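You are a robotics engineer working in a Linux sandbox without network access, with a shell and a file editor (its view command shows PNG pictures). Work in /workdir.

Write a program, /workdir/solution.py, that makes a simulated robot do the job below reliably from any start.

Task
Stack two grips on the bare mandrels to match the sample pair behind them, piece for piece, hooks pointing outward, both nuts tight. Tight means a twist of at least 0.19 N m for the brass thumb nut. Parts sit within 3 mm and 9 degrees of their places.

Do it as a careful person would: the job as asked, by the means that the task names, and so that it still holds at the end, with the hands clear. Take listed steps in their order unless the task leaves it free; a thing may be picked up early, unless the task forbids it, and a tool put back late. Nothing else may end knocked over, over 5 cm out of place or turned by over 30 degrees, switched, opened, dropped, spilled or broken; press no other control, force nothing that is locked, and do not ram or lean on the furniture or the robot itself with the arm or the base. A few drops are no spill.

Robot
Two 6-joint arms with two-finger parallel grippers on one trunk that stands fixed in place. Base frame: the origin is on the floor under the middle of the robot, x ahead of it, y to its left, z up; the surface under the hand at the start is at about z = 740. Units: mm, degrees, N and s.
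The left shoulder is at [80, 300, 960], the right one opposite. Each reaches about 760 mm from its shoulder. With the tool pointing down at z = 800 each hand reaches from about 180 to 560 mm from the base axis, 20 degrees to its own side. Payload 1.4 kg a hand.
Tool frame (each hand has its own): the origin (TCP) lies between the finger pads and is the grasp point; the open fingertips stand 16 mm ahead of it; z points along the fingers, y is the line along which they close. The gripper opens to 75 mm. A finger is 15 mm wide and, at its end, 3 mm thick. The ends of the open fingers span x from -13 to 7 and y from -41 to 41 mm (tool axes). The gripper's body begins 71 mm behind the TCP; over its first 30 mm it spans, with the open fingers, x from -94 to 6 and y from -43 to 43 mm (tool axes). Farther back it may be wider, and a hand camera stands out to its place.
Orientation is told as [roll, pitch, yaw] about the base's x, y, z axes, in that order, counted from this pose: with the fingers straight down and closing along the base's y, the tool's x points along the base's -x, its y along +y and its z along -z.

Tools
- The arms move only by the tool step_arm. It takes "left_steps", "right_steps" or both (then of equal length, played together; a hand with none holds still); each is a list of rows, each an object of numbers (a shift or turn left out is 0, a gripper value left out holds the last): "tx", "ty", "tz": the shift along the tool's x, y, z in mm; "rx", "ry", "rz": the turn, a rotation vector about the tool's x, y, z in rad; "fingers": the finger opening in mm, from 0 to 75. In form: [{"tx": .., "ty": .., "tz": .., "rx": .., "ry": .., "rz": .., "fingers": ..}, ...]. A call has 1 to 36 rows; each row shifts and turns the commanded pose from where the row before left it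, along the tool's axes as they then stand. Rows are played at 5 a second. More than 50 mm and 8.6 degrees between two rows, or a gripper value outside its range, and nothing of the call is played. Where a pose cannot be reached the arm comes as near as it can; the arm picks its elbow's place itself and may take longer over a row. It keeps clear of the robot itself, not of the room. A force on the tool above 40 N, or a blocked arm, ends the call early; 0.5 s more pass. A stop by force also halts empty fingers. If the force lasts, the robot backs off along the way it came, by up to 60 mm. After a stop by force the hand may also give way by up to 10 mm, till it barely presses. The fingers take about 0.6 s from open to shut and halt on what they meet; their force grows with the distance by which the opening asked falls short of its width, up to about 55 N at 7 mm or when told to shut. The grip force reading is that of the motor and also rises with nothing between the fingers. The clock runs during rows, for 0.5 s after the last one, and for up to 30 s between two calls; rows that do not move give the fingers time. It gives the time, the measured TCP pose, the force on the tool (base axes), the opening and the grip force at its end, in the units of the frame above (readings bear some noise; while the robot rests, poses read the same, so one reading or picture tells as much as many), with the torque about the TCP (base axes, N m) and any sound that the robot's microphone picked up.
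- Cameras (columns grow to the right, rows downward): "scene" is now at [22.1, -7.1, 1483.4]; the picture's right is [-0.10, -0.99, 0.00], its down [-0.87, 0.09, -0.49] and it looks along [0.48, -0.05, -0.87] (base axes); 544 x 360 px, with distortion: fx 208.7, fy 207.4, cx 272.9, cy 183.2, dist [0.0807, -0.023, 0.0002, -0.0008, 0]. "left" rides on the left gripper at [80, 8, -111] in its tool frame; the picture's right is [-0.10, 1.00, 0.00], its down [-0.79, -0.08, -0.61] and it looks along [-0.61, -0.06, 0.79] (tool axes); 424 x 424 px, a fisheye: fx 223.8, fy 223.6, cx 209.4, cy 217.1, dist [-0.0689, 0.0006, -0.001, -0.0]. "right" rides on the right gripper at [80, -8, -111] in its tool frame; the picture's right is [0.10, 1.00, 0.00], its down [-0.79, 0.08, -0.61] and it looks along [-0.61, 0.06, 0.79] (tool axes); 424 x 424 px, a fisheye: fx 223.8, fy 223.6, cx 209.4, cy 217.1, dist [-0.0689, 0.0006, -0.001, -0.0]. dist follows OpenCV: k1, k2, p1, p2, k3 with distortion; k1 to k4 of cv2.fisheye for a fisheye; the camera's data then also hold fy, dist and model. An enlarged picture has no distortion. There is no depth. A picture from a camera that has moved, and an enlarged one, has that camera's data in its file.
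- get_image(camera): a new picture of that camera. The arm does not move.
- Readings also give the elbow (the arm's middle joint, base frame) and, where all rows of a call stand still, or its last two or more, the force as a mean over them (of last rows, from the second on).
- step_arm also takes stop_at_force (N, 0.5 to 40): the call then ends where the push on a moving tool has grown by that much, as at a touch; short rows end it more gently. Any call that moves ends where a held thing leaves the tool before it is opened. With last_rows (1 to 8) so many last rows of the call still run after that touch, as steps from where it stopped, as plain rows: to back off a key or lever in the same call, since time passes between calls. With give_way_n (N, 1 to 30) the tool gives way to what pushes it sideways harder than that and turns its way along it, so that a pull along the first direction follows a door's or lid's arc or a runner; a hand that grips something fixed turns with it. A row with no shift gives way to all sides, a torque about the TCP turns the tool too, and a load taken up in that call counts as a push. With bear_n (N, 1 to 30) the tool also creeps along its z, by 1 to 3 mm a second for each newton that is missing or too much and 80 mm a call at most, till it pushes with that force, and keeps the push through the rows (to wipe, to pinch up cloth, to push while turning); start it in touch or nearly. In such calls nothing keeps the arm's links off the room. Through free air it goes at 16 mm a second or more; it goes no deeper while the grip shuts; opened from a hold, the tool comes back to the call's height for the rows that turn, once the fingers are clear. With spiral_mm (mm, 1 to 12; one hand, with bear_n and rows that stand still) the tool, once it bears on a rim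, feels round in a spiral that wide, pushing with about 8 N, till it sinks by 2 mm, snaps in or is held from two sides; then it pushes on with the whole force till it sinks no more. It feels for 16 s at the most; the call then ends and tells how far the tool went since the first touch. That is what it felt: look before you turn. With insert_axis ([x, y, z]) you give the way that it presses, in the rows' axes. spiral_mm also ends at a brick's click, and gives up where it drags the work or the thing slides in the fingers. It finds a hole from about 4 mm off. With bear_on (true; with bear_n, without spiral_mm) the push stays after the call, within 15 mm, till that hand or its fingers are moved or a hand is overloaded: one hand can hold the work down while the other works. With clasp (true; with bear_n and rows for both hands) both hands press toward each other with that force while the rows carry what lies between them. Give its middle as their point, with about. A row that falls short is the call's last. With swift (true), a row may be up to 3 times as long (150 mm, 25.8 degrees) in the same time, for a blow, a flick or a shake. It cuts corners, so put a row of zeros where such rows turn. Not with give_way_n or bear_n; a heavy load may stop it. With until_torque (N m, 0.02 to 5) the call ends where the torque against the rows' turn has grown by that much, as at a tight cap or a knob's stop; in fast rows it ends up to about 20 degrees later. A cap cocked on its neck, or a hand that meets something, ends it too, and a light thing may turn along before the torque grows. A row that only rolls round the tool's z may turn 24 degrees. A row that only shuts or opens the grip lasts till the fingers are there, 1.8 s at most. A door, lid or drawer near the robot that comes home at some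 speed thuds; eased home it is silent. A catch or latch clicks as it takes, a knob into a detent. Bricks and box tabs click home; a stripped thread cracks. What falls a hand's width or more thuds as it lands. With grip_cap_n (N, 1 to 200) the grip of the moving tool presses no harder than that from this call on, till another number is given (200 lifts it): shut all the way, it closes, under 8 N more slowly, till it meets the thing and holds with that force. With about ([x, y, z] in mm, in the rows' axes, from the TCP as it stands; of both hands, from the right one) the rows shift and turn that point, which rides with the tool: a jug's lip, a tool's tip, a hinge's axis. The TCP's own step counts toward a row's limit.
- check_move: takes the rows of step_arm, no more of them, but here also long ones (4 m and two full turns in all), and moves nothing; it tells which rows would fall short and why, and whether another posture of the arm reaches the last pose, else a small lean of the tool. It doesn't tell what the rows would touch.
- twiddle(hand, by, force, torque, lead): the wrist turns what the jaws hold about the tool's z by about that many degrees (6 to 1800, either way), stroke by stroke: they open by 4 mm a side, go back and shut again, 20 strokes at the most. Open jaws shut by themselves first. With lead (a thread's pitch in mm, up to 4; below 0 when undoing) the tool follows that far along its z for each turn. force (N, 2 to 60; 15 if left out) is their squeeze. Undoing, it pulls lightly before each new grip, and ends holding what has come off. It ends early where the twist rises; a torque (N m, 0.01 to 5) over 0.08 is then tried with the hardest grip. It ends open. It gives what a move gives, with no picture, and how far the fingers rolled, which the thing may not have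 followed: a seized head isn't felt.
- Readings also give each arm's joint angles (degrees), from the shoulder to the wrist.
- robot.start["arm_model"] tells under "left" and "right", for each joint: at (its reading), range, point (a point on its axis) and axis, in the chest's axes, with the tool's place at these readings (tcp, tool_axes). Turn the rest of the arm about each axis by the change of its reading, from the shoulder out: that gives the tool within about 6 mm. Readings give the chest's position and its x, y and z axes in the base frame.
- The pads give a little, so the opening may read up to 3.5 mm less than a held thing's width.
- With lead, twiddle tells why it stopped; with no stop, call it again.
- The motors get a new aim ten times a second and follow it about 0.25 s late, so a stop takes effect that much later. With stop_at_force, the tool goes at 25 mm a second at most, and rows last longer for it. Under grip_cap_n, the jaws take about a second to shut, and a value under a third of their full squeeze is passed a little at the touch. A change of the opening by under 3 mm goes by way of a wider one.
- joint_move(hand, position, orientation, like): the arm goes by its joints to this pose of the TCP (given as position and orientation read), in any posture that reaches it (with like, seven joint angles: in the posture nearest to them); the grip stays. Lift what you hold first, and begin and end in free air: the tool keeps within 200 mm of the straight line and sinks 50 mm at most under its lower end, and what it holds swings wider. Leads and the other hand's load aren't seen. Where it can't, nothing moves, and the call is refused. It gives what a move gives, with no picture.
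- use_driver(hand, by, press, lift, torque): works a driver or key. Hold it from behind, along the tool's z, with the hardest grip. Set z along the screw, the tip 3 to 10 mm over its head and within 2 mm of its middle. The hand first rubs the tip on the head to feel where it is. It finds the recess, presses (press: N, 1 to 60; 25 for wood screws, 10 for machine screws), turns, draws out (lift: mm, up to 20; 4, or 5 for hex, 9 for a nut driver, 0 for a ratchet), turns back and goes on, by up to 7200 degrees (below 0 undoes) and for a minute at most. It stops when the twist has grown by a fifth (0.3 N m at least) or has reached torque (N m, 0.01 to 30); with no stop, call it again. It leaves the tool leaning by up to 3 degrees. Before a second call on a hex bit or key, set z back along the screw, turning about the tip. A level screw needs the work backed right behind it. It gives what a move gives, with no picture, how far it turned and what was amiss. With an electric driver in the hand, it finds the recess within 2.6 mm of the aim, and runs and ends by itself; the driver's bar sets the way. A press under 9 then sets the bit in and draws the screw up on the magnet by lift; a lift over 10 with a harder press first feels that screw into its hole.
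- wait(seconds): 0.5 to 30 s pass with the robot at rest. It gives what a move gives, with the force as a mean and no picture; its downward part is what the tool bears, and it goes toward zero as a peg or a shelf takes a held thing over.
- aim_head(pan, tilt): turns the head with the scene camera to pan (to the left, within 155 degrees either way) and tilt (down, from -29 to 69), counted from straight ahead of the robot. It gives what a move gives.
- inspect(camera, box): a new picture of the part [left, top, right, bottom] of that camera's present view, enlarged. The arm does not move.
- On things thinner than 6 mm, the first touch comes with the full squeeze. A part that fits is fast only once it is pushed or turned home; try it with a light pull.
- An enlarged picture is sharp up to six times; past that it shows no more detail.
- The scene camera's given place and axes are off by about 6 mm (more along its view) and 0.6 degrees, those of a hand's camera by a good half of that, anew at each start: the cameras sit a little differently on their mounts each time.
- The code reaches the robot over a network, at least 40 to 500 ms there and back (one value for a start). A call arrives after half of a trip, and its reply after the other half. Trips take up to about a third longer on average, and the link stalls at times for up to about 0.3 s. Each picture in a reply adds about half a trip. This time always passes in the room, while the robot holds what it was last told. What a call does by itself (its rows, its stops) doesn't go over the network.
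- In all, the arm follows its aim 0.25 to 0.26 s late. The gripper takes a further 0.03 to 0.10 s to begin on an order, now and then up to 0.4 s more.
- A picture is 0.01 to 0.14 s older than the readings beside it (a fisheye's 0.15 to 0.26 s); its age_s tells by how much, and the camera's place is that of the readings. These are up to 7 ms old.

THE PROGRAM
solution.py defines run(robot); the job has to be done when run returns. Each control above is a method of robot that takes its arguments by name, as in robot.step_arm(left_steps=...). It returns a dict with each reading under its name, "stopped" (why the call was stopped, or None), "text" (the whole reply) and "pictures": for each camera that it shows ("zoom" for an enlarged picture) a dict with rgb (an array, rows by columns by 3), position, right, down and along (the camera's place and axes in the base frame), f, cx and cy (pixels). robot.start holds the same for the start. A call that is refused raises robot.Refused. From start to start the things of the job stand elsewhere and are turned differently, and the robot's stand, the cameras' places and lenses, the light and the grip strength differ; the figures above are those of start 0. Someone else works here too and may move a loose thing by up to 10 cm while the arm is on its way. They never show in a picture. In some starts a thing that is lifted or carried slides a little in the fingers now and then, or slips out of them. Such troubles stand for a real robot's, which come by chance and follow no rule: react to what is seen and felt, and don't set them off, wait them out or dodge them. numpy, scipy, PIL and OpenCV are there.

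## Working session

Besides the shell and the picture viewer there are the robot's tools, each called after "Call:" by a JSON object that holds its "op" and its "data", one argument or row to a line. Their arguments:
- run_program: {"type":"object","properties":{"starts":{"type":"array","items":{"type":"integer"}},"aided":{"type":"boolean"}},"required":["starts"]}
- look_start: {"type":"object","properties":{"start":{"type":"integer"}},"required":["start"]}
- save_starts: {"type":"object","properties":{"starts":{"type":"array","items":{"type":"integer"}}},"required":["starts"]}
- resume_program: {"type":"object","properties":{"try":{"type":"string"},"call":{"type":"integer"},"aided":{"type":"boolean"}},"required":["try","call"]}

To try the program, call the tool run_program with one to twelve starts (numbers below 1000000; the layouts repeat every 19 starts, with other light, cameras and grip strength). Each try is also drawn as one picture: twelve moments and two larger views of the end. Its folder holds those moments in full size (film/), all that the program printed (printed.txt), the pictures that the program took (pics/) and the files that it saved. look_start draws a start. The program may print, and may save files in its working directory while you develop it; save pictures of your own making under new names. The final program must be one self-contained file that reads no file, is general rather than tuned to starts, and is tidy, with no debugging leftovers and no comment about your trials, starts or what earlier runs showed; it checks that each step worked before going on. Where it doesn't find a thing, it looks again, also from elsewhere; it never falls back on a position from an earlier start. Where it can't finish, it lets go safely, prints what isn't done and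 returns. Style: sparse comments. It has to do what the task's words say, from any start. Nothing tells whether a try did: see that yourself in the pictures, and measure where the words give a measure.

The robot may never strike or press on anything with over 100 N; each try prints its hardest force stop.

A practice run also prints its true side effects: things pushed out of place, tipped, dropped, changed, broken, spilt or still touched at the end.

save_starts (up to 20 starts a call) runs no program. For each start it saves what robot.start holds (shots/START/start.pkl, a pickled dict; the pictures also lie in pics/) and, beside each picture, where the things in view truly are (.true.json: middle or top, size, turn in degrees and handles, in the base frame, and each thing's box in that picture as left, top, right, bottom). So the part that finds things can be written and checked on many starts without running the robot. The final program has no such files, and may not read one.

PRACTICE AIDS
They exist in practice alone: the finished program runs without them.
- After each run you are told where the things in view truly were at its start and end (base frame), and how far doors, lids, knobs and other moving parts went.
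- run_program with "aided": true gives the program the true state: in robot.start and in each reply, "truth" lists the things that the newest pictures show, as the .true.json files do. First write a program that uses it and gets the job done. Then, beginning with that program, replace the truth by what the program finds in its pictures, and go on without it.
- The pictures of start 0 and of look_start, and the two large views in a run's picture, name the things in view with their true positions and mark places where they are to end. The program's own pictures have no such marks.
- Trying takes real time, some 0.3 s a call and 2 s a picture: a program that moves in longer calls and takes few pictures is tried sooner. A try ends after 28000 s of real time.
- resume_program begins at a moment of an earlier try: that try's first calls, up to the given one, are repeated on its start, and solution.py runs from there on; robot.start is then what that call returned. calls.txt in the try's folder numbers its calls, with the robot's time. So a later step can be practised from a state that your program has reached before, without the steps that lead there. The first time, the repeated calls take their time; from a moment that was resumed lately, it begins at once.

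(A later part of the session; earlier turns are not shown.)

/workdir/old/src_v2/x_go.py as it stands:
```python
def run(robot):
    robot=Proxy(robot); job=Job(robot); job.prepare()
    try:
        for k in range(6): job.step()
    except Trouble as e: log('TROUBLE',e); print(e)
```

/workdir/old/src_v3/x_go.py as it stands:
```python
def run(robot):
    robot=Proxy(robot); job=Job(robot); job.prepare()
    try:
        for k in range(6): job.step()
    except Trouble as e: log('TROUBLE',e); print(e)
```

```bash
cd /workdir; cat src/k_job.py src/x_run.py; cat src/j_hand.py
```

```text
class Job:
    def __init__(self, robot):
        self.bench = Bench(robot)
        self.hands = {side: Hand(robot, side, self.bench) for side in SIDES}
        self.arms = [hand.arm for hand in self.hands.values()]

    def use(self, arm=None):
        """Park the hands, but for that of the given arm."""
        for hand in self.hands.values():
            if hand.arm is not arm:
                hand.park()
        return self.hands[arm.side] if arm else None

    def nearest(self, p):
        return self.use(self.hands["left" if p[1] > 0 else "right"].arm)

    def prepare(self):
        for hand in self.hands.values():
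            hand.arm.find_fingers()
            hand.arm.jump(park_pose(hand.side))
            hand.parked = True
        if not any(self.bench.find_plates(*head) for head in ((0, 58), (20, 52), (-20, 52), (0, 45))):
            raise Trouble("the fixture and the sample were not found")
        views = self.bench.survey(False)
        for arm in self.arms:
            self.use(arm).get_bearings()
        self.bench.look_for_missing(itertools.chain(views, self.look_outs(self.bench.plate[:3, 3])))

    def look_outs(self, around):
        """Views of the bench from the hands, the first of them near a given point."""
        points = [apply(self.bench.plate, [x, y, 0]) for x in (-140, 30, 170) for y in range(-400, 401, 160)]
        for p in sorted(points, key=lambda p: np.linalg.norm(p - around)):
            hand = self.nearest(p)
            hand.arm.opening, side = OPEN, hand.side
            if hand.go_near(pose(tool_axes(azimuth(side, p), 10), p - 50 * outward(side, p) + 220 * UP)):
                yield hand.arm.zoom(p, 170)

    def takers(self, thing):
        """The grasps that bring a thing, once it stands, straight to the stack that needs its kind soonest."""
        stacks = [s for s in self.bench.stacks if thing.kind in s.wanted]
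        stack = min(stacks, key=lambda s: s.wanted.index(thing.kind), default=None)
        return direct_grasps(self.bench.room(thing, stack), self.arms, stack, thing) if stack else []

    def restaging(self, thing, takers):
        """The cheapest grasp for moving a thing to a better spot, and its cost."""
        bench, ways = self.bench, [(NO_WAY, None)]
        room, later = bench.room(thing), bench.room(thing, finished=True)
        for arm in self.arms:
            for cost, grasp in cheapest(any_grasps([arm], thing), lambda g: g.weigh(room)):
                ways.append((cost + 4 + put_down(later, bench.plate, arm, thing, grasp.H, takers)[0], grasp))
        return min(ways, key=lambda w: w[0])

    def restage(self, thing):
        takers = self.takers(thing)
        cost, grasp = self.restaging(thing, takers)
        if cost < NO_WAY and self.use(grasp.arm).pick(grasp):
            self.use(grasp.arm).put(takers)
        return cost < NO_WAY

    def options(self, stack, thing):
        """The best way to start bringing a thing to a stack: its cost, the grasp, and who is to take over."""
        room = self.bench.room(thing)
        direct = direct_grasps(self.bench.room(thing, stack), self.arms, stack, thing)
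        cost, grasp = (cheapest(direct if thing.upright else [], lambda g: g.weigh(room)) or [(NO_WAY, None)])[0]
        if cost > 5 + min((g.cost for g in direct), default=0):
            return min((cost, grasp, None), (*self.restaging(thing, direct), direct), key=lambda w: w[0])
        return cost, grasp, None

    def grasp_cost(self, thing, room, limit=NO_WAY):
        return (cheapest(any_grasps(self.arms, thing), lambda g: g.weigh(room), limit=limit) or [(NO_WAY,)])[0][0]

    def clear_early(self):
        """Move a thing that is on the fixture or that the growing stacks would put out of reach, if there is one."""
        bench = self.bench
        now, later = Room(bench.fixed()), Room(bench.fixed(finished=True))
        for thing in bench.things:
            if lies_over(PLATE, [(PLATE, bench.plate)], thing.middle) and (self.restage(thing) or self.make_way(thing)):
                return True
            if thing.checked is not thing.T and np.linalg.norm((thing.T - bench.plate)[:2, 3]) < 260:
                cost = self.grasp_cost(thing, later, 16)
                if cost > 8 and cost > self.grasp_cost(thing, now, 16) + 5 and self.restage(thing):
                    return True
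            thing.checked = thing.T
        return False

    def make_way(self, thing):
        """Move what hinders grasping a thing, or else draw the thing away; tell whether that was done."""
        bench = self.bench
        for other in sorted(bench.things, key=lambda t: np.linalg.norm(t.middle - thing.middle))[1:5]:
            room = Room(bench.fixed() + [(t.body, t.T) for t in bench.things if t not in (thing, other)])
            if self.grasp_cost(thing, room, 25) < NO_WAY and self.restage(other):
                return True
        way = drag_way(bench.room(thing), self.arms, thing)
        if way:
            self.use(way[0]).drag(thing, *way[1:])
        return way is not None

    def get_at(self, things):
        """Do something about things none of which can be grasped."""
        if not any(self.make_way(thing) for thing in things):
            unsure = [thing for thing in things if not thing.sure]
            if not unsure:
                self.bench.forget(things[0])
                raise Trouble(f"there is no way to get the {things[0].name}")
            self.nearest(unsure[0].middle).look_at(unsure[0])

    def step(self):
        bench = self.bench
        for stack in bench.stacks:
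            if not stack.wanted and not stack.tight:
                stroke = nut_stroke(bench.room(None, stack), self.arms, stack)
                if stroke is None:
                    raise Trouble(f"the {stack.side} nut cannot be turned")
                return self.use(stroke[0]).screw(stack, *stroke[1:])
        if self.clear_early():
            return None
        pairs = [(stack, thing) for stack in bench.stacks for thing in bench.things if stack.wanted[:1] == [thing.kind]]
        if not pairs:
            raise Trouble("the next piece is not to be seen")
        cost, grasp, takers, stack = min(((*self.options(*pair), pair[0]) for pair in pairs), key=lambda c: c[0])
        if cost == NO_WAY:
            return self.get_at([thing for _, thing in pairs])
        hand = self.use(grasp.arm)
        if hand.pick(grasp) and (takers or not hand.thread(stack)):
            hand.put(takers or self.takers(hand.thing))
        return None

    def withdraw(self):
        """Empty the hands and take them out of the way."""
        for hand in self.hands.values():
            if not hand.parked:
                hand.arm.play([hand.arm.aim] * 2)
                if hand.holds():
                    hand.put(self.takers(hand.thing))
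                else:
                    hand.let_go()
        self.use()

    def recover(self):
        around = next((hand.arm.T for hand in self.hands.values() if not hand.parked), self.bench.plate)[:3, 3]
        self.withdraw()
        self.bench.look_for_missing(itertools.chain(self.bench.survey(True), self.look_outs(around)))

    def attempt(self, action):
        """Tell whether an action went through without trouble."""
        try:
            action()
        except (Trouble, self.bench.robot.Refused) as trouble:
            print(f"Trouble: {trouble}.")
            return False
        return True

    def work(self):
        """Go on step by step till the job is done or too many troubles have come without headway."""
        stacks, troubles, fine = self.bench.stacks, collections.Counter(), True
        for _ in range(250):
            headway = sum(stack.count + stack.tight for stack in stacks)
            if troubles[headway] == 12 or all(stack.tight for stack in stacks):
                break
            fine = self.attempt(self.step if fine else self.recover)
            troubles[headway] += not fine

    def report(self):
        for stack in self.bench.stacks:
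            if stack.wanted:
                print(f"Not done: the {stack.side} grip lacks {', '.join(map(' '.join, stack.wanted))}.")
            elif not stack.tight:
                print(f"Not done: the {stack.side} nut is not tight.")
            elif not self.bench.looks_right(stack):
                print(f"The {stack.side} grip is stacked and tight, but could not be seen to match the sample.")


def run(robot):
    job = Job(robot)
    if not any(job.attempt(job.prepare) for _ in range(2)):
        print("Not done: nothing is stacked.")
        return
    job.work()
    if not any(job.attempt(job.withdraw) for _ in range(4)):
        print("Not done: the hands are not clear.")
    job.report()


def fit_held(view, thing, T, H, width):
    """The fit of a thing that was held at H by the hand at T and may have slid or turned since, if one is good."""
    spin = 0.1 if thing.kind == NUT else 4
    fit = refine([view], thing.body, T @ H, (2, 2, 2, 1.5, 1.5, spin))
    for reach, turn, keep, gain in ((10, 24, 3, 1.25), (28, 60, 10, 2.2)):
        turns = [a * H[1, :3] for a in range(-turn, turn + 1, 12) if a]
        turns += [a * UP for a in (-turn / 2, -turn / 4, turn / 4, turn / 2) if thing.kind != NUT]
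        sigma = (reach / 2,) * 3 + (turn / 2, turn / 2, 3 * spin)
        for slid in locate(view, thing.body, T @ H, sigma, reach, turns, keep):
            if slid.merit > gain * max(fit.merit, 0) + 1 and pinched(thing, inv(T) @ slid.T, width):
                fit = slid
        if fit.score > 0.39:
            break
    return fit if fit.score > 0.26 and pinched(thing, inv(T) @ fit.T, width) else None


class Hand:
    """An arm at work on the bench, and what it holds."""

    def __init__(self, robot, side, bench):
        self.arm, self.side, self.bench = Arm(robot, side), side, bench
        self.thing = self.H = None
        self.way_out, self.parked = [], False
        self.tips_found = {side: [] for side in SIDES}

    def balls(self):
        balls = hand_balls(self.side, round(self.arm.width if self.thing else self.arm.opening))
        return np.vstack([balls, load_balls(self.thing, self.H)]) if self.thing else balls

    def sure(self, stop):
        if stop:
            raise Trouble(f"the {self.side} arm stopped: {stop}")

    def leave(self):
        """Back out of a tight place the way that was noted on going in."""
        path = [self.arm.T]
        for T, step in zip(self.way_out[::-1], (7, 14)):
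            if T[2, 3] > path[0][2, 3] - 5:
                path += between(path[-1], T, step)
        self.sure(self.arm.follow(path[1:]))
        self.way_out = []

    def travel(self, T):
        arm = self.arm
        self.leave()
        if self.parked or arm.lag > 12 or not arm.aim_known:
            arm.jump(arm.T)
        poses = route(self.bench.room(), self.side, arm.T, T, self.balls(), self.thing is not None)
        if poses is None:
            raise Trouble(f"no free way for the {self.side} arm")
        self.parked = False
        self.sure(arm.follow(paced(poses, arm.T, 34 if self.thing else 45)))
        self.sure("it fell short" if arm.lag > 16 else None)

    def park(self):
        if not self.parked:
            self.travel(park_pose(self.side))
            self.parked = True

    def go_near(self, T):
        """Go to T, or as little nearer to or farther from the shoulder as is easy; tell whether that could be done."""
        for way in sorted(range(-100, 400, 20), key=abs):
            X = shifted(T, -way * outward(self.side, T[:3, 3]))
            if self.arm.margin(X) >= 15:
                self.travel(X)
                return True
        return False

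    def get_bearings(self):
        """Look at the fixture from a few sides, to learn how the arm's readings err."""
        plate, seen = self.bench.plate[:3, 3], 0
        for aside, back, z, lean in ((0, 170, 985, 10), (-55, 110, 960, 20), (55, 110, 960, 20)):
            heading = azimuth(self.side, plate) + aside
            if self.go_near(pose(tool_axes(heading, lean), plate * [1, 1, 0] + rot("z", heading) @ [-back, 0, z])):
                seen += self.bench.sight_fixture(self.arm)
        return seen > 0

    def holds(self):
        return self.thing is not None and self.arm.width > 6

    def sight_held(self):
        """See how the held thing sits in the fingers; give back the picture, or None if that is not plain."""
        arm, body = self.arm, self.thing.body
        if not self.holds():
            raise Trouble(f"the {self.thing.name} is not between the fingers")
        middle = apply(arm.T @ self.H, body.points.mean(0) * [1, 1, 0.3])
        view = arm.zoom(middle, 48 if self.thing.shape == "pommel" else 42)
        fit = fit_held(view, self.thing, arm.T, self.H, arm.width)
        if fit is None:
            return None
        self.H = inv(arm.T) @ fit.T
        return view

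    def find(self, thing, reach):
        if not self.bench.sight_thing(self.arm, thing, reach):
            self.bench.forget(thing)
            raise Trouble(f"the {thing.name} is not where it was")

    def look_at(self, thing):
        p = thing.middle
        self.arm.opening = OPEN
        self.go_near(pose(tool_axes(azimuth(self.side, p), 30), p - 60 * outward(self.side, p) + 70 * UP))
        self.find(thing, 24)

    def still_suits(self, grasp, reach):
        """Look at a grasp's thing; tell whether it lies much as it did when the grasp was chosen."""
        before, upright = grasp.pose(), grasp.thing.upright
        self.find(grasp.thing, reach)
        return grasp.thing.upright == upright and alike(before, grasp.pose(), 24, 25)

    def pick(self, grasp):
        """Lift a thing; give back False if it lies so that the grasp has to be chosen anew."""
        arm, bench, thing = self.arm, self.bench, grasp.thing
        grasp.weigh(bench.room(thing))
        arm.opening, planned = grasp.opening, grasp.pose()
        arm.failures.append(planned)
        self.travel(shifted(planned, grasp.way[1]))
        if not self.still_suits(grasp, 20) or grasp.weigh(bench.room(thing)) == NO_WAY:
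            return False
        near, far = grasp.way
        self.sure(None if alike(planned, grasp.pose(), 4, 10) else arm.correct(shifted(grasp.pose(), far)))
        self.way_out = [shifted(grasp.pose(), far)]
        self.sure(arm.correct(shifted(grasp.pose(), near), 12))
        if not self.still_suits(grasp, 6):
            return False
        G = grasp.pose()
        self.sure(arm.settle(shifted(G, near), (2, 2, 4), 2, grasp.H))
        self.way_out = [shifted(G, far), shifted(G, 1.6 * near)]
        self.sure(arm.correct(G, 4) or arm.settle(G, (1.8, 1.8, 1.5), 3, grasp.H))
        if not alike(arm.T @ grasp.H, thing.T, 4.5, 8):
            raise Trouble(f"the fingers did not come to their place at the {thing.name}")
        self.sure(arm.set_fingers(0, grip_cap_n=TOUCH) or arm.set_fingers(0, grip_cap_n=GRIP))
        self.thing, self.H = thing, inv(arm.T) @ thing.T
        self.H[1, 3] += span(thing, self.H) / 2 - apply(self.H, thing.body.points)[:, 1].max()
        bench.things.remove(thing)
        if not self.holds():
            bench.let_downs.append(thing)
        self.leave()
        if self.sight_held():
            arm.failures.pop()
        return True

    def let_go(self):
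        thing, self.thing = self.thing, None
        self.arm.set_fingers(min(self.arm.width + 18, OPEN), 2)
        return thing

    def put(self, takers=()):
        """Set the held thing down on a free spot, if possible where one of the `takers` gets it."""
        arm, bench, thing = self.arm, self.bench, self.thing
        for _ in range(3):
            _, spot = put_down(bench.room(finished=True), bench.plate, arm, thing, self.H, takers)
            if spot is None:
                raise Trouble(f"no room to put the {thing.name} down")
            before, (near, far) = self.H, spot.way
            self.travel(shifted(spot.T @ inv(footing(self.side, thing, self.H)[1]), far))
            seen = self.sight_held()
            if alike(before, self.H, 9, 9):
                break
        doubt, foot, rest = footing(self.side, thing, self.H)
        G = spot.T @ inv(foot)
        self.way_out = [shifted(G, far), shifted(G, near)]
        self.sure(arm.correct(shifted(G, near), 12))
        arm.correct(shifted(G, -3 * UP), 3)
        if not self.holds():
            raise Trouble(f"the {thing.name} is not between the fingers")
        place = arm.T @ foot
        thing.lay(at(*place[:2, 3], TABLE_Z, yaw_of(place)) @ rest, bench.fixed())
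        thing.sure = seen is not None and doubt < 2
        bench.things.append(self.let_go())
        self.leave()

    def drag(self, thing, first, last, back):
        """Draw a thing along the bench with the shut fingers' tips on its top."""
        arm, before = self.arm, thing.T
        arm.opening = 0.0
        self.travel(shifted(first, back))
        self.find(thing, 20)
        first, last = (shifted(T, (thing.T - before)[:3, 3]) for T in (first, last))
        self.way_out = [shifted(first, back)]
        self.sure(arm.correct(shifted(first, 8 * UP)) or arm.settle(shifted(first, 8 * UP), (2, 2, 4), 2))
        self.sure(arm.play(between(arm.aim, shifted(arm.aim, -18 * UP), 3)))
        self.way_out = [shifted(last, back), shifted(last, 16 * UP)]
        self.sure(arm.play(between(arm.aim, shifted(arm.aim, (last - first)[:3, 3]), 5)))
        thing.T, thing.sure = shifted(thing.T, (last - first)[:3, 3]), False
        self.leave()

    def off_tip(self, stack):
        """Where the held thing's underside is, from the mandrel's tip."""
        return (inv(stack.foot) @ self.arm.T @ self.H)[:3, 3] - TIP_Z * UP

    def over(self, stack, yaw, height, aside=(0, 0)):
        return stack.foot @ at(*aside, TIP_Z + height, yaw) @ inv(self.H)

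    def sight_over(self, stack, yaw):
        """Look at the held thing and the fixture; tell whether the thing still sits well."""
        before, view = self.H, self.sight_held()
        if view and not self.bench.sight_fixture(self.arm, view, [(self.thing.body, self.arm.T @ self.H)]):
            raise Trouble("the fixture is not seen from the hand")
        slid = np.abs(offset(before, self.H))
        return view is not None and slid.max() < 9 and self.arm.margin(self.over(stack, yaw, 4)) > 1

    def catch_tip(self, stack, yaw):
        """Get the held thing's hole onto the mandrel's tip, trying anew beside each miss."""
        arm, nut = self.arm, self.thing.kind == NUT
        guess = TipGuess(self.tips_found[stack.side], (1.2, 1.2) if nut else (3.5, 1.4))
        for _ in range(10):
            aside = guess.best()
            self.sure(arm.correct(self.over(stack, yaw, 10, aside)))
            if not self.sight_over(stack, yaw):
                break
            T = self.over(stack, yaw, 4, aside)
            self.sure(arm.correct(T, 3) or arm.settle(T, (0.6 if nut else 1.5, 0.6, 3), 5, self.H))
            self.sure(arm.correct(self.over(stack, yaw, -12, aside), 3))
            if self.off_tip(stack)[2] < -5.5:
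                return True
            guess.missed(self.off_tip(stack)[:2])
        return False

    def sink(self, stack, depth, enough, wiggles=(), step=4.0):
        """Aim the threaded thing at a depth, wiggling it where it is held up; tell whether it got deep enough."""
        arm = self.arm
        down = shifted(arm.aim, (arm.read[2, 3] - arm.aim[2, 3] - self.off_tip(stack)[2] - depth) * UP)
        self.sure(arm.play(between(arm.aim, down, step)))
        for x, yaw in wiggles:
            if self.off_tip(stack)[2] < -enough:
                break
            axis = pose(stack.foot[:3, :3], (arm.T @ self.H)[:3, 3])
            self.sure(arm.play(between(arm.aim, axis @ at(x, 0, 0, yaw) @ inv(axis) @ down, 1.5, 2)))
        return self.off_tip(stack)[2] < -enough

    def on_thread(self, stack):
        """Whether the thread has caught the nut; one that slides past it has to be turned over."""
        nut, caught = self.thing, self.off_tip(stack)[2] > -14
        if not caught:
            nut.sided, nut.T = True, nut.other_way_up(nut.T)
            self.H = nut.other_way_up(self.H @ at(yaw=yaw_of(inv(self.H))))
        return caught

    def lower_onto(self, stack, yaw, depth):
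        if not (self.sight_over(stack, yaw) and self.catch_tip(stack, yaw)):
            return False
        if self.thing.kind == NUT:
            return self.sink(stack, 22, 6) and self.on_thread(stack)
        enough = min(depth - 4, 31)
        if not self.sink(stack, enough + 11, enough, [(0, 4), (0, -4), (5, 7), (-5, -7), (-9, 0), (9, 0)]):
            return False
        if enough == 31:
            self.tips_found[stack.side].append(self.off_tip(stack)[:2])
        return depth < 45 or self.sink(stack, depth + 2, enough, step=7.0)

    def thread(self, stack):
        """Thread the held thing onto the stack; tell whether that could be done from this grasp."""
        arm, bench = self.arm, self.bench
        cost, yaw, depth = threading(bench.room(None, stack), arm, stack, self.thing, self.H)
        if cost == NO_WAY:
            return False
        stack.nut_gap = 6.0
        hover = self.over(stack, yaw, HOVER)
        self.travel(hover)
        self.way_out = [hover, hover]
        try:
            if not self.lower_onto(stack, yaw, depth):
                return False
        except Trouble:
            arm.play([arm.aim] * 2)
            if self.holds():
                raise
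        thing = self.let_go()
        self.leave()
        body, T = stack.piece(stack.count)
        if bench.next_piece_gain(arm.zoom(apply(T, body.points.mean(0)), 45), stack) < 0:
            raise Trouble(f"the {thing.name} is not seen on its mandrel")
        stack.count += 1
        return True

    def turn_nut(self, stack, lean, first, last, step, **options):
        path = [nut_grip(stack, h, lean) for h in np.linspace(first, last, math.ceil(abs(last - first) / step) + 1)]
        return self.arm.follow(path[1:], **options)

    def take_nut(self, stack, lean, heading, grip):
        """Shut the fingers on the nut, anew higher if they meet the piece under it, or lower if they miss it."""
        arm = self.arm
        for _ in range(3):
            G = nut_grip(stack, heading, lean)
            self.sure(arm.settle(G, (1.5, 1.5, 2), 4, inv(G) @ stack.piece(-1)[1]))
            self.sure(arm.set_fingers(0, grip_cap_n=grip))
            if abs(arm.width - NUT_WIDTH) < 3:
                return
            stack.nut_gap += math.copysign(2.5, arm.width - NUT_WIDTH)
            self.sure(arm.set_fingers(NUT_OPENING))
        raise Trouble("the nut is not between the fingers")

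    def turn_back(self, stack, lean, first):
        arm, heading = self.arm, heading_of(self.arm.T)
        stack.nut_gap = max(stack.nut_gap - (first - heading) / 360, 0)
        self.sure(arm.set_fingers(NUT_OPENING))
        if not arm.aim_known:
            arm.jump(arm.T)
        self.sure(self.turn_nut(stack, lean, heading, first, 8))

    def stroke(self, stack, lean, first, last):
        """Turn the nut on from the first heading to the last; tell whether it seems to resist."""
        self.take_nut(stack, lean, first, 40)
        stop = self.turn_nut(stack, lean, first, last, 7, until_torque=0.35)
        resists = "torque" in (stop or "") or self.arm.torque[2] > 0.28
        self.turn_back(stack, lean, first)
        return resists

    def withstands(self, stack, lean, first):
        """Turn the nut with the hardest grip; tell whether that takes the twist of a tight one."""
        self.take_nut(stack, lean, first, 200)
        headings, twists = range(first, first - 36, -6), []
        for heading in headings:
            if self.turn_nut(stack, lean, heading, heading - 6, 7):
                break
            twists.append(self.arm.torque[2])
        self.turn_back(stack, lean, first)
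        return len(twists) == len(headings) and np.mean(twists[1:]) > TIGHT

    def screw(self, stack, lean, first, last):
        """Run the nut down stroke by stroke, till it has three times in a row withstood the hardest grip."""
        arm, middle, proofs = self.arm, (first + last) / 2, 0
        arm.opening = NUT_OPENING
        self.travel(off_nut(stack, middle, lean))
        self.bench.sight_fixture(arm)
        self.way_out = [off_nut(stack, middle, lean)]
        self.sure(arm.correct(nut_grip(stack, middle, lean)) or self.turn_nut(stack, lean, middle, first, 8))
        for _ in range(int(4000 / (first - last))):
            if proofs or self.stroke(stack, lean, first, last):
                proofs = proofs + 1 if self.withstands(stack, lean, first) else 0
            if proofs == 3:
                stack.tight = True
                break
        self.sure(self.turn_nut(stack, lean, first, middle, 8))
        self.leave()
        if not stack.tight:
            raise Trouble(f"the {stack.side} nut does not get tight")
```

```bash
cd /workdir; for f in runs/050_start111/*.txt runs/050_start111/*.json; do echo $f; wc $f; done 2>/dev/null | head -30
```

```text
runs/050_start111/calls.txt
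  871  3484 18363 runs/050_start111/calls.txt
runs/050_start111/log.txt
  1314  31586 164603 runs/050_start111/log.txt
runs/050_start111/printed.txt
0 0 0 runs/050_start111/printed.txt
runs/050_start111/*.json
```

```bash
cd /workdir; cat src/x_dev.py; cat src/x_go.py; grep -n "brass" runs/050_start111/log.txt | cut -c1-260 | tail -30
```

```text
import pickle, time, os, traceback, io
np.set_printoptions(precision=1,suppress=True,linewidth=220)
LAST=[None]; LOGF=open('log.txt','w'); CALLS=[0]; NOW=[0.0]; TRUTH=[None]; NS=[0]; T0=time.time(); CAP=4800
_print=print
def log(*a): _print('%4d %6.1f'%(CALLS[0],NOW[0]),*a,file=LOGF,flush=True)
def print(*a): a[0].startswith('Trouble') or log('PRINT',*a)
def bgr(a): return np.ascontiguousarray(a[:,:,::-1])
def snap(tag,view,items):
    NS[0]+=1; im=bgr((255*(view.rgb/255)**.7).astype(np.uint8))
    for b,T in items:
        for u in view.outline(b,T)[1]: x,y=np.round(u).astype(int); im[y,x]=(0,255,0)
    cv2.putText(im,'%d c%d %s'%(NS[0],CALLS[0],tag),(3,14),0,.45,(0,255,255),1); cv2.imwrite('d%04d.jpg'%NS[0],im,[cv2.IMWRITE_JPEG_QUALITY,85]); return 'd%04d'%NS[0]
class Proxy:
    def __init__(s,r): s.r=r; s.start=r.start; s.Refused=r.Refused
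    def __getattr__(s,n):
        f=getattr(s.r,n)
        def g(**k):
            if time.time()-T0>CAP: raise RuntimeError('time cap')
            CALLS[0]+=1; r=f(**k); NOW[0]=r.get('t',NOW[0]); TRUTH[0]=r.get('truth') or TRUTH[0]
            LAST[0]=r
            for key in r:
                if key not in ('t','text','pictures','stopped','truth') and not key.startswith(('left_','right_','chest','head','taken','stopped in','arm_model')) and 'times;' not in key and 'joints allow' not in key: log('   KEY',key,str(r[key])[:150])
            if r.get('sound') or r.get('stopped'): log('   !!',r.get('sound'),r.get('stopped'))
            return r
        return g
def wrapm(cls,name,before=None,after=None):
    f=getattr(cls,name)
    def g(self,*a,**k):
        if before: before(self,*a,**k)
        r=f(self,*a,**k)
        if after: after(r,self,*a,**k)
        return r
    setattr(cls,name,g)
def state(A): return 'T %s lag %s %s F %s Mz %.2f w %.1f'%(A.T[:3,3],A.read[:3,3]-A.aim[:3,3],np.degrees(logm(A.read[:3,:3]@A.aim[:3,:3].T)),np.array(LAST[0][A.side+'_wrist_force']),A.torque[2],A.width)+' Q '+' '.join('%.2f'%v for X in (A.read,A.aim) for v in joints_for(A.side,X)[0])
wrapm(Arm,'play',after=lambda r,A,aims,**k: aims and log('      play',A.side[0],len(aims),state(A)))
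FITS=[]
_refine=refine
def refine(views,body,T,*a,**k):
    f=_refine(views,body,T,*a,**k); f.views,f.body,f.six=views,body,a[1:2]==((4, 3, 2, 1.5, 1, 1),); FITS.append(f); del FITS[:-30]; return f
_locate=locate
LOC=[None]
def locate(*a,**k): f=_locate(*a,**k); LOC[0]=f[0]; return f
_fh=fit_held
def fit_held(*a):
    f=_fh(*a); LOC[0]=f or LOC[0]; f or log("   HELD NONE"); return f
def sd(f): return np.sqrt(np.diag(np.linalg.inv(f.info/9+1e-6*np.eye(6))))
def a_fix(r,B,arm,*a,**k):
    f=FITS[-1]; log('   fixture',r,'%.2f'%f.score,'off',offset(B.plate,f.T),[snap('fix',v,[(f.body,f.T)]) for v in PRE])
PRE=[]
_learn=Arm.learn
def learn(self,fit,*a,**k): return _learn(self,fit,*a,**k)
def a_fix(r,B,arm,*a,**k):
    fs=[f for f in FITS if f.six]; f=max(fs,key=lambda f:f.merit); log('   fixture',r,'%.2f'%f.score,'(first %.2f n%d)'%(fs[0].score,len(fs)),'off',offset(B.plate,f.T),[snap('fix',v,[(f.body,f.T)]) for v in f.views])
wrapm(Bench,'sight_fixture',lambda *a,**k:FITS.clear(),a_fix)
OLD=[None]
def a_thing(r,B,arm,thing,*a,**k):
    f=REST[0] or LOC[0]; REST[0]=None; log('   see',thing.name,r,'%.2f'%f.score,'' if f is LOC[0] else 'ANY (%.2f)'%LOC[0].score,'tilt %.0f'%tilt_of(f.T),'off',offset(OLD[0],f.T),'->',offset(OLD[0],thing.T)[[0,1,5]],snap(thing.name,f.views[0],[(f.body,f.T)]))
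REST=[None]
wrapm(Bench,'any_rest',after=lambda r,*a:REST.__setitem__(0,r))
wrapm(Bench,'sight_thing',lambda B,arm,thing,*a,**k:OLD.__setitem__(0,thing.T),a_thing)
_held=Hand.sight_held
def sight_held(h,*a,**k):
    H=h.H; LOC[0]=None
    try: return _held(h,*a,**k)
    finally:
        if LOC[0]: log('   held %.2f'%LOC[0].score,'moved',offset(H,h.H),snap('held',LOC[0].views[0],[(h.thing.body,h.arm.T@h.H)]))
Hand.sight_held=sight_held
wrapm(Hand,'pick',lambda h,g:log('PICK',h.side,g.thing.name,g.thing.T[:2,3],'%.0f'%yaw_of(g.thing.T),'TUMBLE'*(type(g) is Tumble),g.style,g.play,'way',g.way))
wrapm(Hand,'put',lambda h,*a:log('PUT',h.thing.name),lambda r,h,*a:log('   put at',h.bench.things[-1].T[:2,3],'tilt %.0f'%tilt_of(h.bench.things[-1].T),h.bench.things[-1].sure))
wrapm(Hand,'thread',lambda h,s:log('THREAD',h.thing.name,s.side),lambda r,h,s:log('   threaded',r))
wrapm(Hand,'sink',after=lambda r,h,s,*a,**k:log('   sunk',r,h.off_tip(s)))
wrapm(TipGuess,'best',after=lambda r,g:log('   aside',r))
wrapm(TipGuess,'missed',lambda g,a:log('   MISS',a))
wrapm(Hand,'catch_tip',after=lambda r,h,s,*a:log('   caught',r,h.off_tip(s)))
def a_piece(r,B,v,s):
    f=max(FITS[-6:-3],key=lambda f:f.merit); log('   piece',s.kinds[s.count],'gain %.0f'%r,'%.2f'%f.score,snap('piece',f.views[0],[(f.body,f.T)]))
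wrapm(Bench,'next_piece_gain',after=a_piece)
wrapm(Hand,'screw',lambda h,s,*a:log('SCREW',h.side,s.side,a))
wrapm(Hand,'drag',lambda h,t,*a:log('DRAG',h.side,t.name,a[0][:3,3],a[1][:3,3]))
wrapm(Trouble,'__init__',lambda e,m:log('TROUBLE',m))
wrapm(Hand,'let_go',lambda h:log('   let go',h.thing and (h.arm.T@h.H)[:3,3]))
wrapm(Arm,'correct',after=lambda r,A,T,*a,**k:log('      corr',A.T[:3,3]-T[:3,3]))
wrapm(Hand,'stroke',after=lambda r,h,s,*a:log('   stroke',r,'gap %.2f'%s.nut_gap))
wrapm(Hand,'withstands',after=lambda r,h,s,*a:log('   TWIST',r))
def brief(ts): return [(t.name,*t.middle[:2].astype(int).tolist(),int(t.merit),*(['tilt %.0f'%tilt_of(t.T)]*(not t.upright)),*(['plate']*bool(t.upright and t.T[2,3]>745))) for t in ts]
wrapm(Bench,'survey',after=lambda r,B,f:log('SURVEY',len(B.things),'missing',list(B.missing().elements()),brief(t for t in B.things if not t.sure or not f),'TRUTH',odd()))
def odd(): return [(t['name'],*map(int,t['centre']),t['tilt']) for t in TRUTH[0] or [] if t['tilt']%180>5 or 741<t['foot_top_z'][0] and not any(np.linalg.norm(t['centre'][:2]-s.foot[:2,3])<22 for s in JOB[0].bench.stacks)]
JOB=[None]
wrapm(Job,'__init__',lambda j,r:JOB.__setitem__(0,j))
wrapm(Bench,'take_up',after=lambda r,B,S,least:log('   take up',r,least,brief(g[0] for g in S)))
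wrapm(Bench,'looks_right',after=lambda r,B,s:log('LOOKS RIGHT',r))
_ft=find_things
def find_things(view,fixed,kinds,fallen,on_plates=False):
    r=_ft(view,fixed,kinds,fallen,on_plates)
    if on_plates: keep('find%d'%NS[0],view=vd(view),kinds=kinds,bench=bstate(JOB[0].bench),truth=TRUTH[0]); snap('find',view,[(g[0].body,g[0].T) for g in r])
    return r
def make(cls,d): o=cls.__new__(cls); o.__dict__.update(d); return o
wrapm(Job,'step',lambda j:(keep('step',bench=bstate(j.bench)),log('STEP real %.0f'%(time.time()-T0),[s.count for s in j.bench.stacks])))
def verdict():
    out=[]
    for y in sorted({round(t['centre'][1]/10) for t in TRUTH[0] if 'ferrule' in t['name']}):
        out.append(' '.join('%s%d'%(''.join(w[:2] for w in t['name'].split()[::2]),t['centre'][2]-756) for t in sorted(TRUTH[0],key=lambda t:t['centre'][2]) if abs(t['centre'][1]-10*y)<20 and t['centre'][2]>760))
    return out
def vd(v): return dict(png=cv2.imencode('.png',v.rgb.astype(np.uint8))[1],lens=v.lens.__dict__,C=v.C,screens=v.screens)
def keep(tag,**k): pickle.dump(k,open('k%04d_%s.pkl'%(CALLS[0],tag),'wb'))
def bstate(B): return dict(plate=B.plate,sample=B.sample,stacks=[s.__dict__ for s in B.stacks],samples=[s.__dict__ for s in B.samples],things=[(t.kind,t.T) for t in B.things])
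_zoom=Arm.zoom
ZOOM=[None]
def zoom(A,*a,**k):
    v=_zoom(A,*a,**k); ZOOM[0]=vd(v); return v
Arm.zoom=zoom
wrapm(Bench,'sight_thing',after=lambda r,B,arm,t,reach:keep('thing',view=ZOOM[0],kind=t.kind,T0=OLD[0],reach=reach,ok=r,bench=bstate(B),truth=TRUTH[0]))
H0=[None]
wrapm(Hand,'sight_held',lambda h:H0.__setitem__(0,h.H),lambda r,h:keep('held',view=ZOOM[0],kind=h.thing.kind,H0=H0[0],H=h.H,T=h.arm.T,width=h.arm.width,truth=TRUTH[0]))

_run=run
def run(robot):
    robot=Proxy(robot); log(os.getcwd())
    try: _run(robot)
    except Exception: log('CRASH',traceback.format_exc())
    log('END real %.0f'%(time.time()-T0),[(s.count,s.tight) for s in JOB[0].bench.stacks])
2:  14    6.1 SURVEY 17 missing [] [('dark pommel', 386, 556, 54), ('dark long block', 385, -30, 53), ('brass ferrule', 542, 453, 46), ('pale short block', 335, 359, 46), ('brass nut', 673, -203, 45), ('brass ring', 487, -137, 45), ('black ring', 400, 289, 44)
19:  31   68.6 PICK left brass ferrule [542.7 453.3] 52  (0, 30, 4.5, 0) 10 way (array([ 0.,  0., 12.]), array([ 0. ,  0. , 39.4]))
21:  34   74.5    see brass ferrule True 0.59  tilt 1 off [ 6.2  0.9  1.   0.5  0.5 -0.2] -> [ 3.8  0.8 -0.1] d0007
24:  36   76.0    see brass ferrule True 0.48  tilt 1 off [ 1.2  1.2  0.2  0.5  0.3 -0.1] -> [ 1.3  1.3 -0.1] d0008
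31:  41   82.0 THREAD brass ferrule left
54:  56  107.5    piece ('brass', 'ferrule') gain 17 0.51 d0016
579: 379  643.8 PICK right brass nut [ 377.  -268.9] -0  (45, 30, 3.5, 0) 10 way (array([ 0.,  0., 12.]), array([ 0. ,  0. , 36.4]))
581: 382  649.9    see brass nut True 0.64  tilt 0 off [-3.9 -7.1  0.3 -0.4  0.  -0. ] -> [-3.3 -6.4  0. ] d0129
586: 385  652.3    see brass nut True 0.57  tilt 0 off [ 0.1 -1.6  0.7 -0.4  0.   0. ] -> [ 0.1 -1.5  0. ] d0130
595: 391  659.8 THREAD brass nut right
620: 406  677.9    piece ('brass', 'nut') gain 46 0.59 d0138
934: 620 1074.2 PICK right brass ring [ 487.7 -137.9] 19  (0, 20, 3.0, 0) 10 way (array([ 0.,  0., 12.]), array([ 0. ,  0. , 32.7]))
936: 623 1081.5    see brass ring True 0.55  tilt 0 off [-1.8 -4.6 -0.6  0.1  0.4 -0.4] -> [-1.6 -4.3 -0.4] d0174
941: 626 1083.6    see brass ring True 0.56  tilt 1 off [-0.2 -3.  -0.1 -0.4  1.  -0.8] -> [-0.3 -3.1 -0.8] d0175
952: 633 1091.1 PUT brass ring
965: 640 1108.9 PICK left brass ring [313.4  22.2] 90  (180, 30, 3.0, 0) 10 way (array([ 0.,  0., 12.]), array([ 0. ,  0. , 32.9]))
967: 644 1121.0    see brass ring True 0.69  tilt 0 off [-5.   0.1 -3.2 -0.1  0.   0.6] -> [-4.9  0.3  0.6] d0178
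972: 647 1123.3    see brass ring True 0.68  tilt 0 off [ 0.1 -0.3 -1.7 -0.2  0.2  0.1] -> [ 0.2 -0.1  0.1] d0179
979: 652 1129.2 THREAD brass ring left
998: 664 1145.1    piece ('brass', 'ring') gain 15 0.49 d0187
1002: 665 1153.9 PICK right brass nut [ 673.5 -203.7] 0  (15, 40, 3.5, 0) 10 way (array([ 0.,  0., 12.]), array([ 0. ,  0. , 37.1]))
1004: 668 1161.6    see brass nut True 0.69  tilt 0 off [ 6.  -7.   3.6 -0.2 -0.4 -0. ] -> [ 4.6 -6.  -0. ] d0188
1009: 671 1164.0    see brass nut True 0.66  tilt 0 off [-0.5 -3.4  0.7 -0.3 -0.2 -0. ] -> [-0.6 -3.3 -0. ] d0189
1020: 678 1171.8 PUT brass nut
1033: 685 1190.2 PICK left brass nut [350.1  66.5] 60  (255, 25, 3.5, 0) 10 way (array([ 0.,  0., 12.]), array([ 0. ,  0. , 36.3]))
1035: 688 1197.5    see brass nut True 0.64  tilt 0 off [ 0.8 -1.9  0.6  0.1 -0.3  0. ] -> [ 0.8 -1.7 -0. ] d0192
1038: 690 1199.0    see brass nut True 0.56  tilt 0 off [-1.2 -0.5 -0.1 -0.2 -0.2  0. ] -> [-1.2 -0.5  0. ] d0193
1049: 697 1207.4 THREAD brass nut left
1166: 758 1265.8    piece ('brass', 'nut') gain 46 0.54 d0216
```

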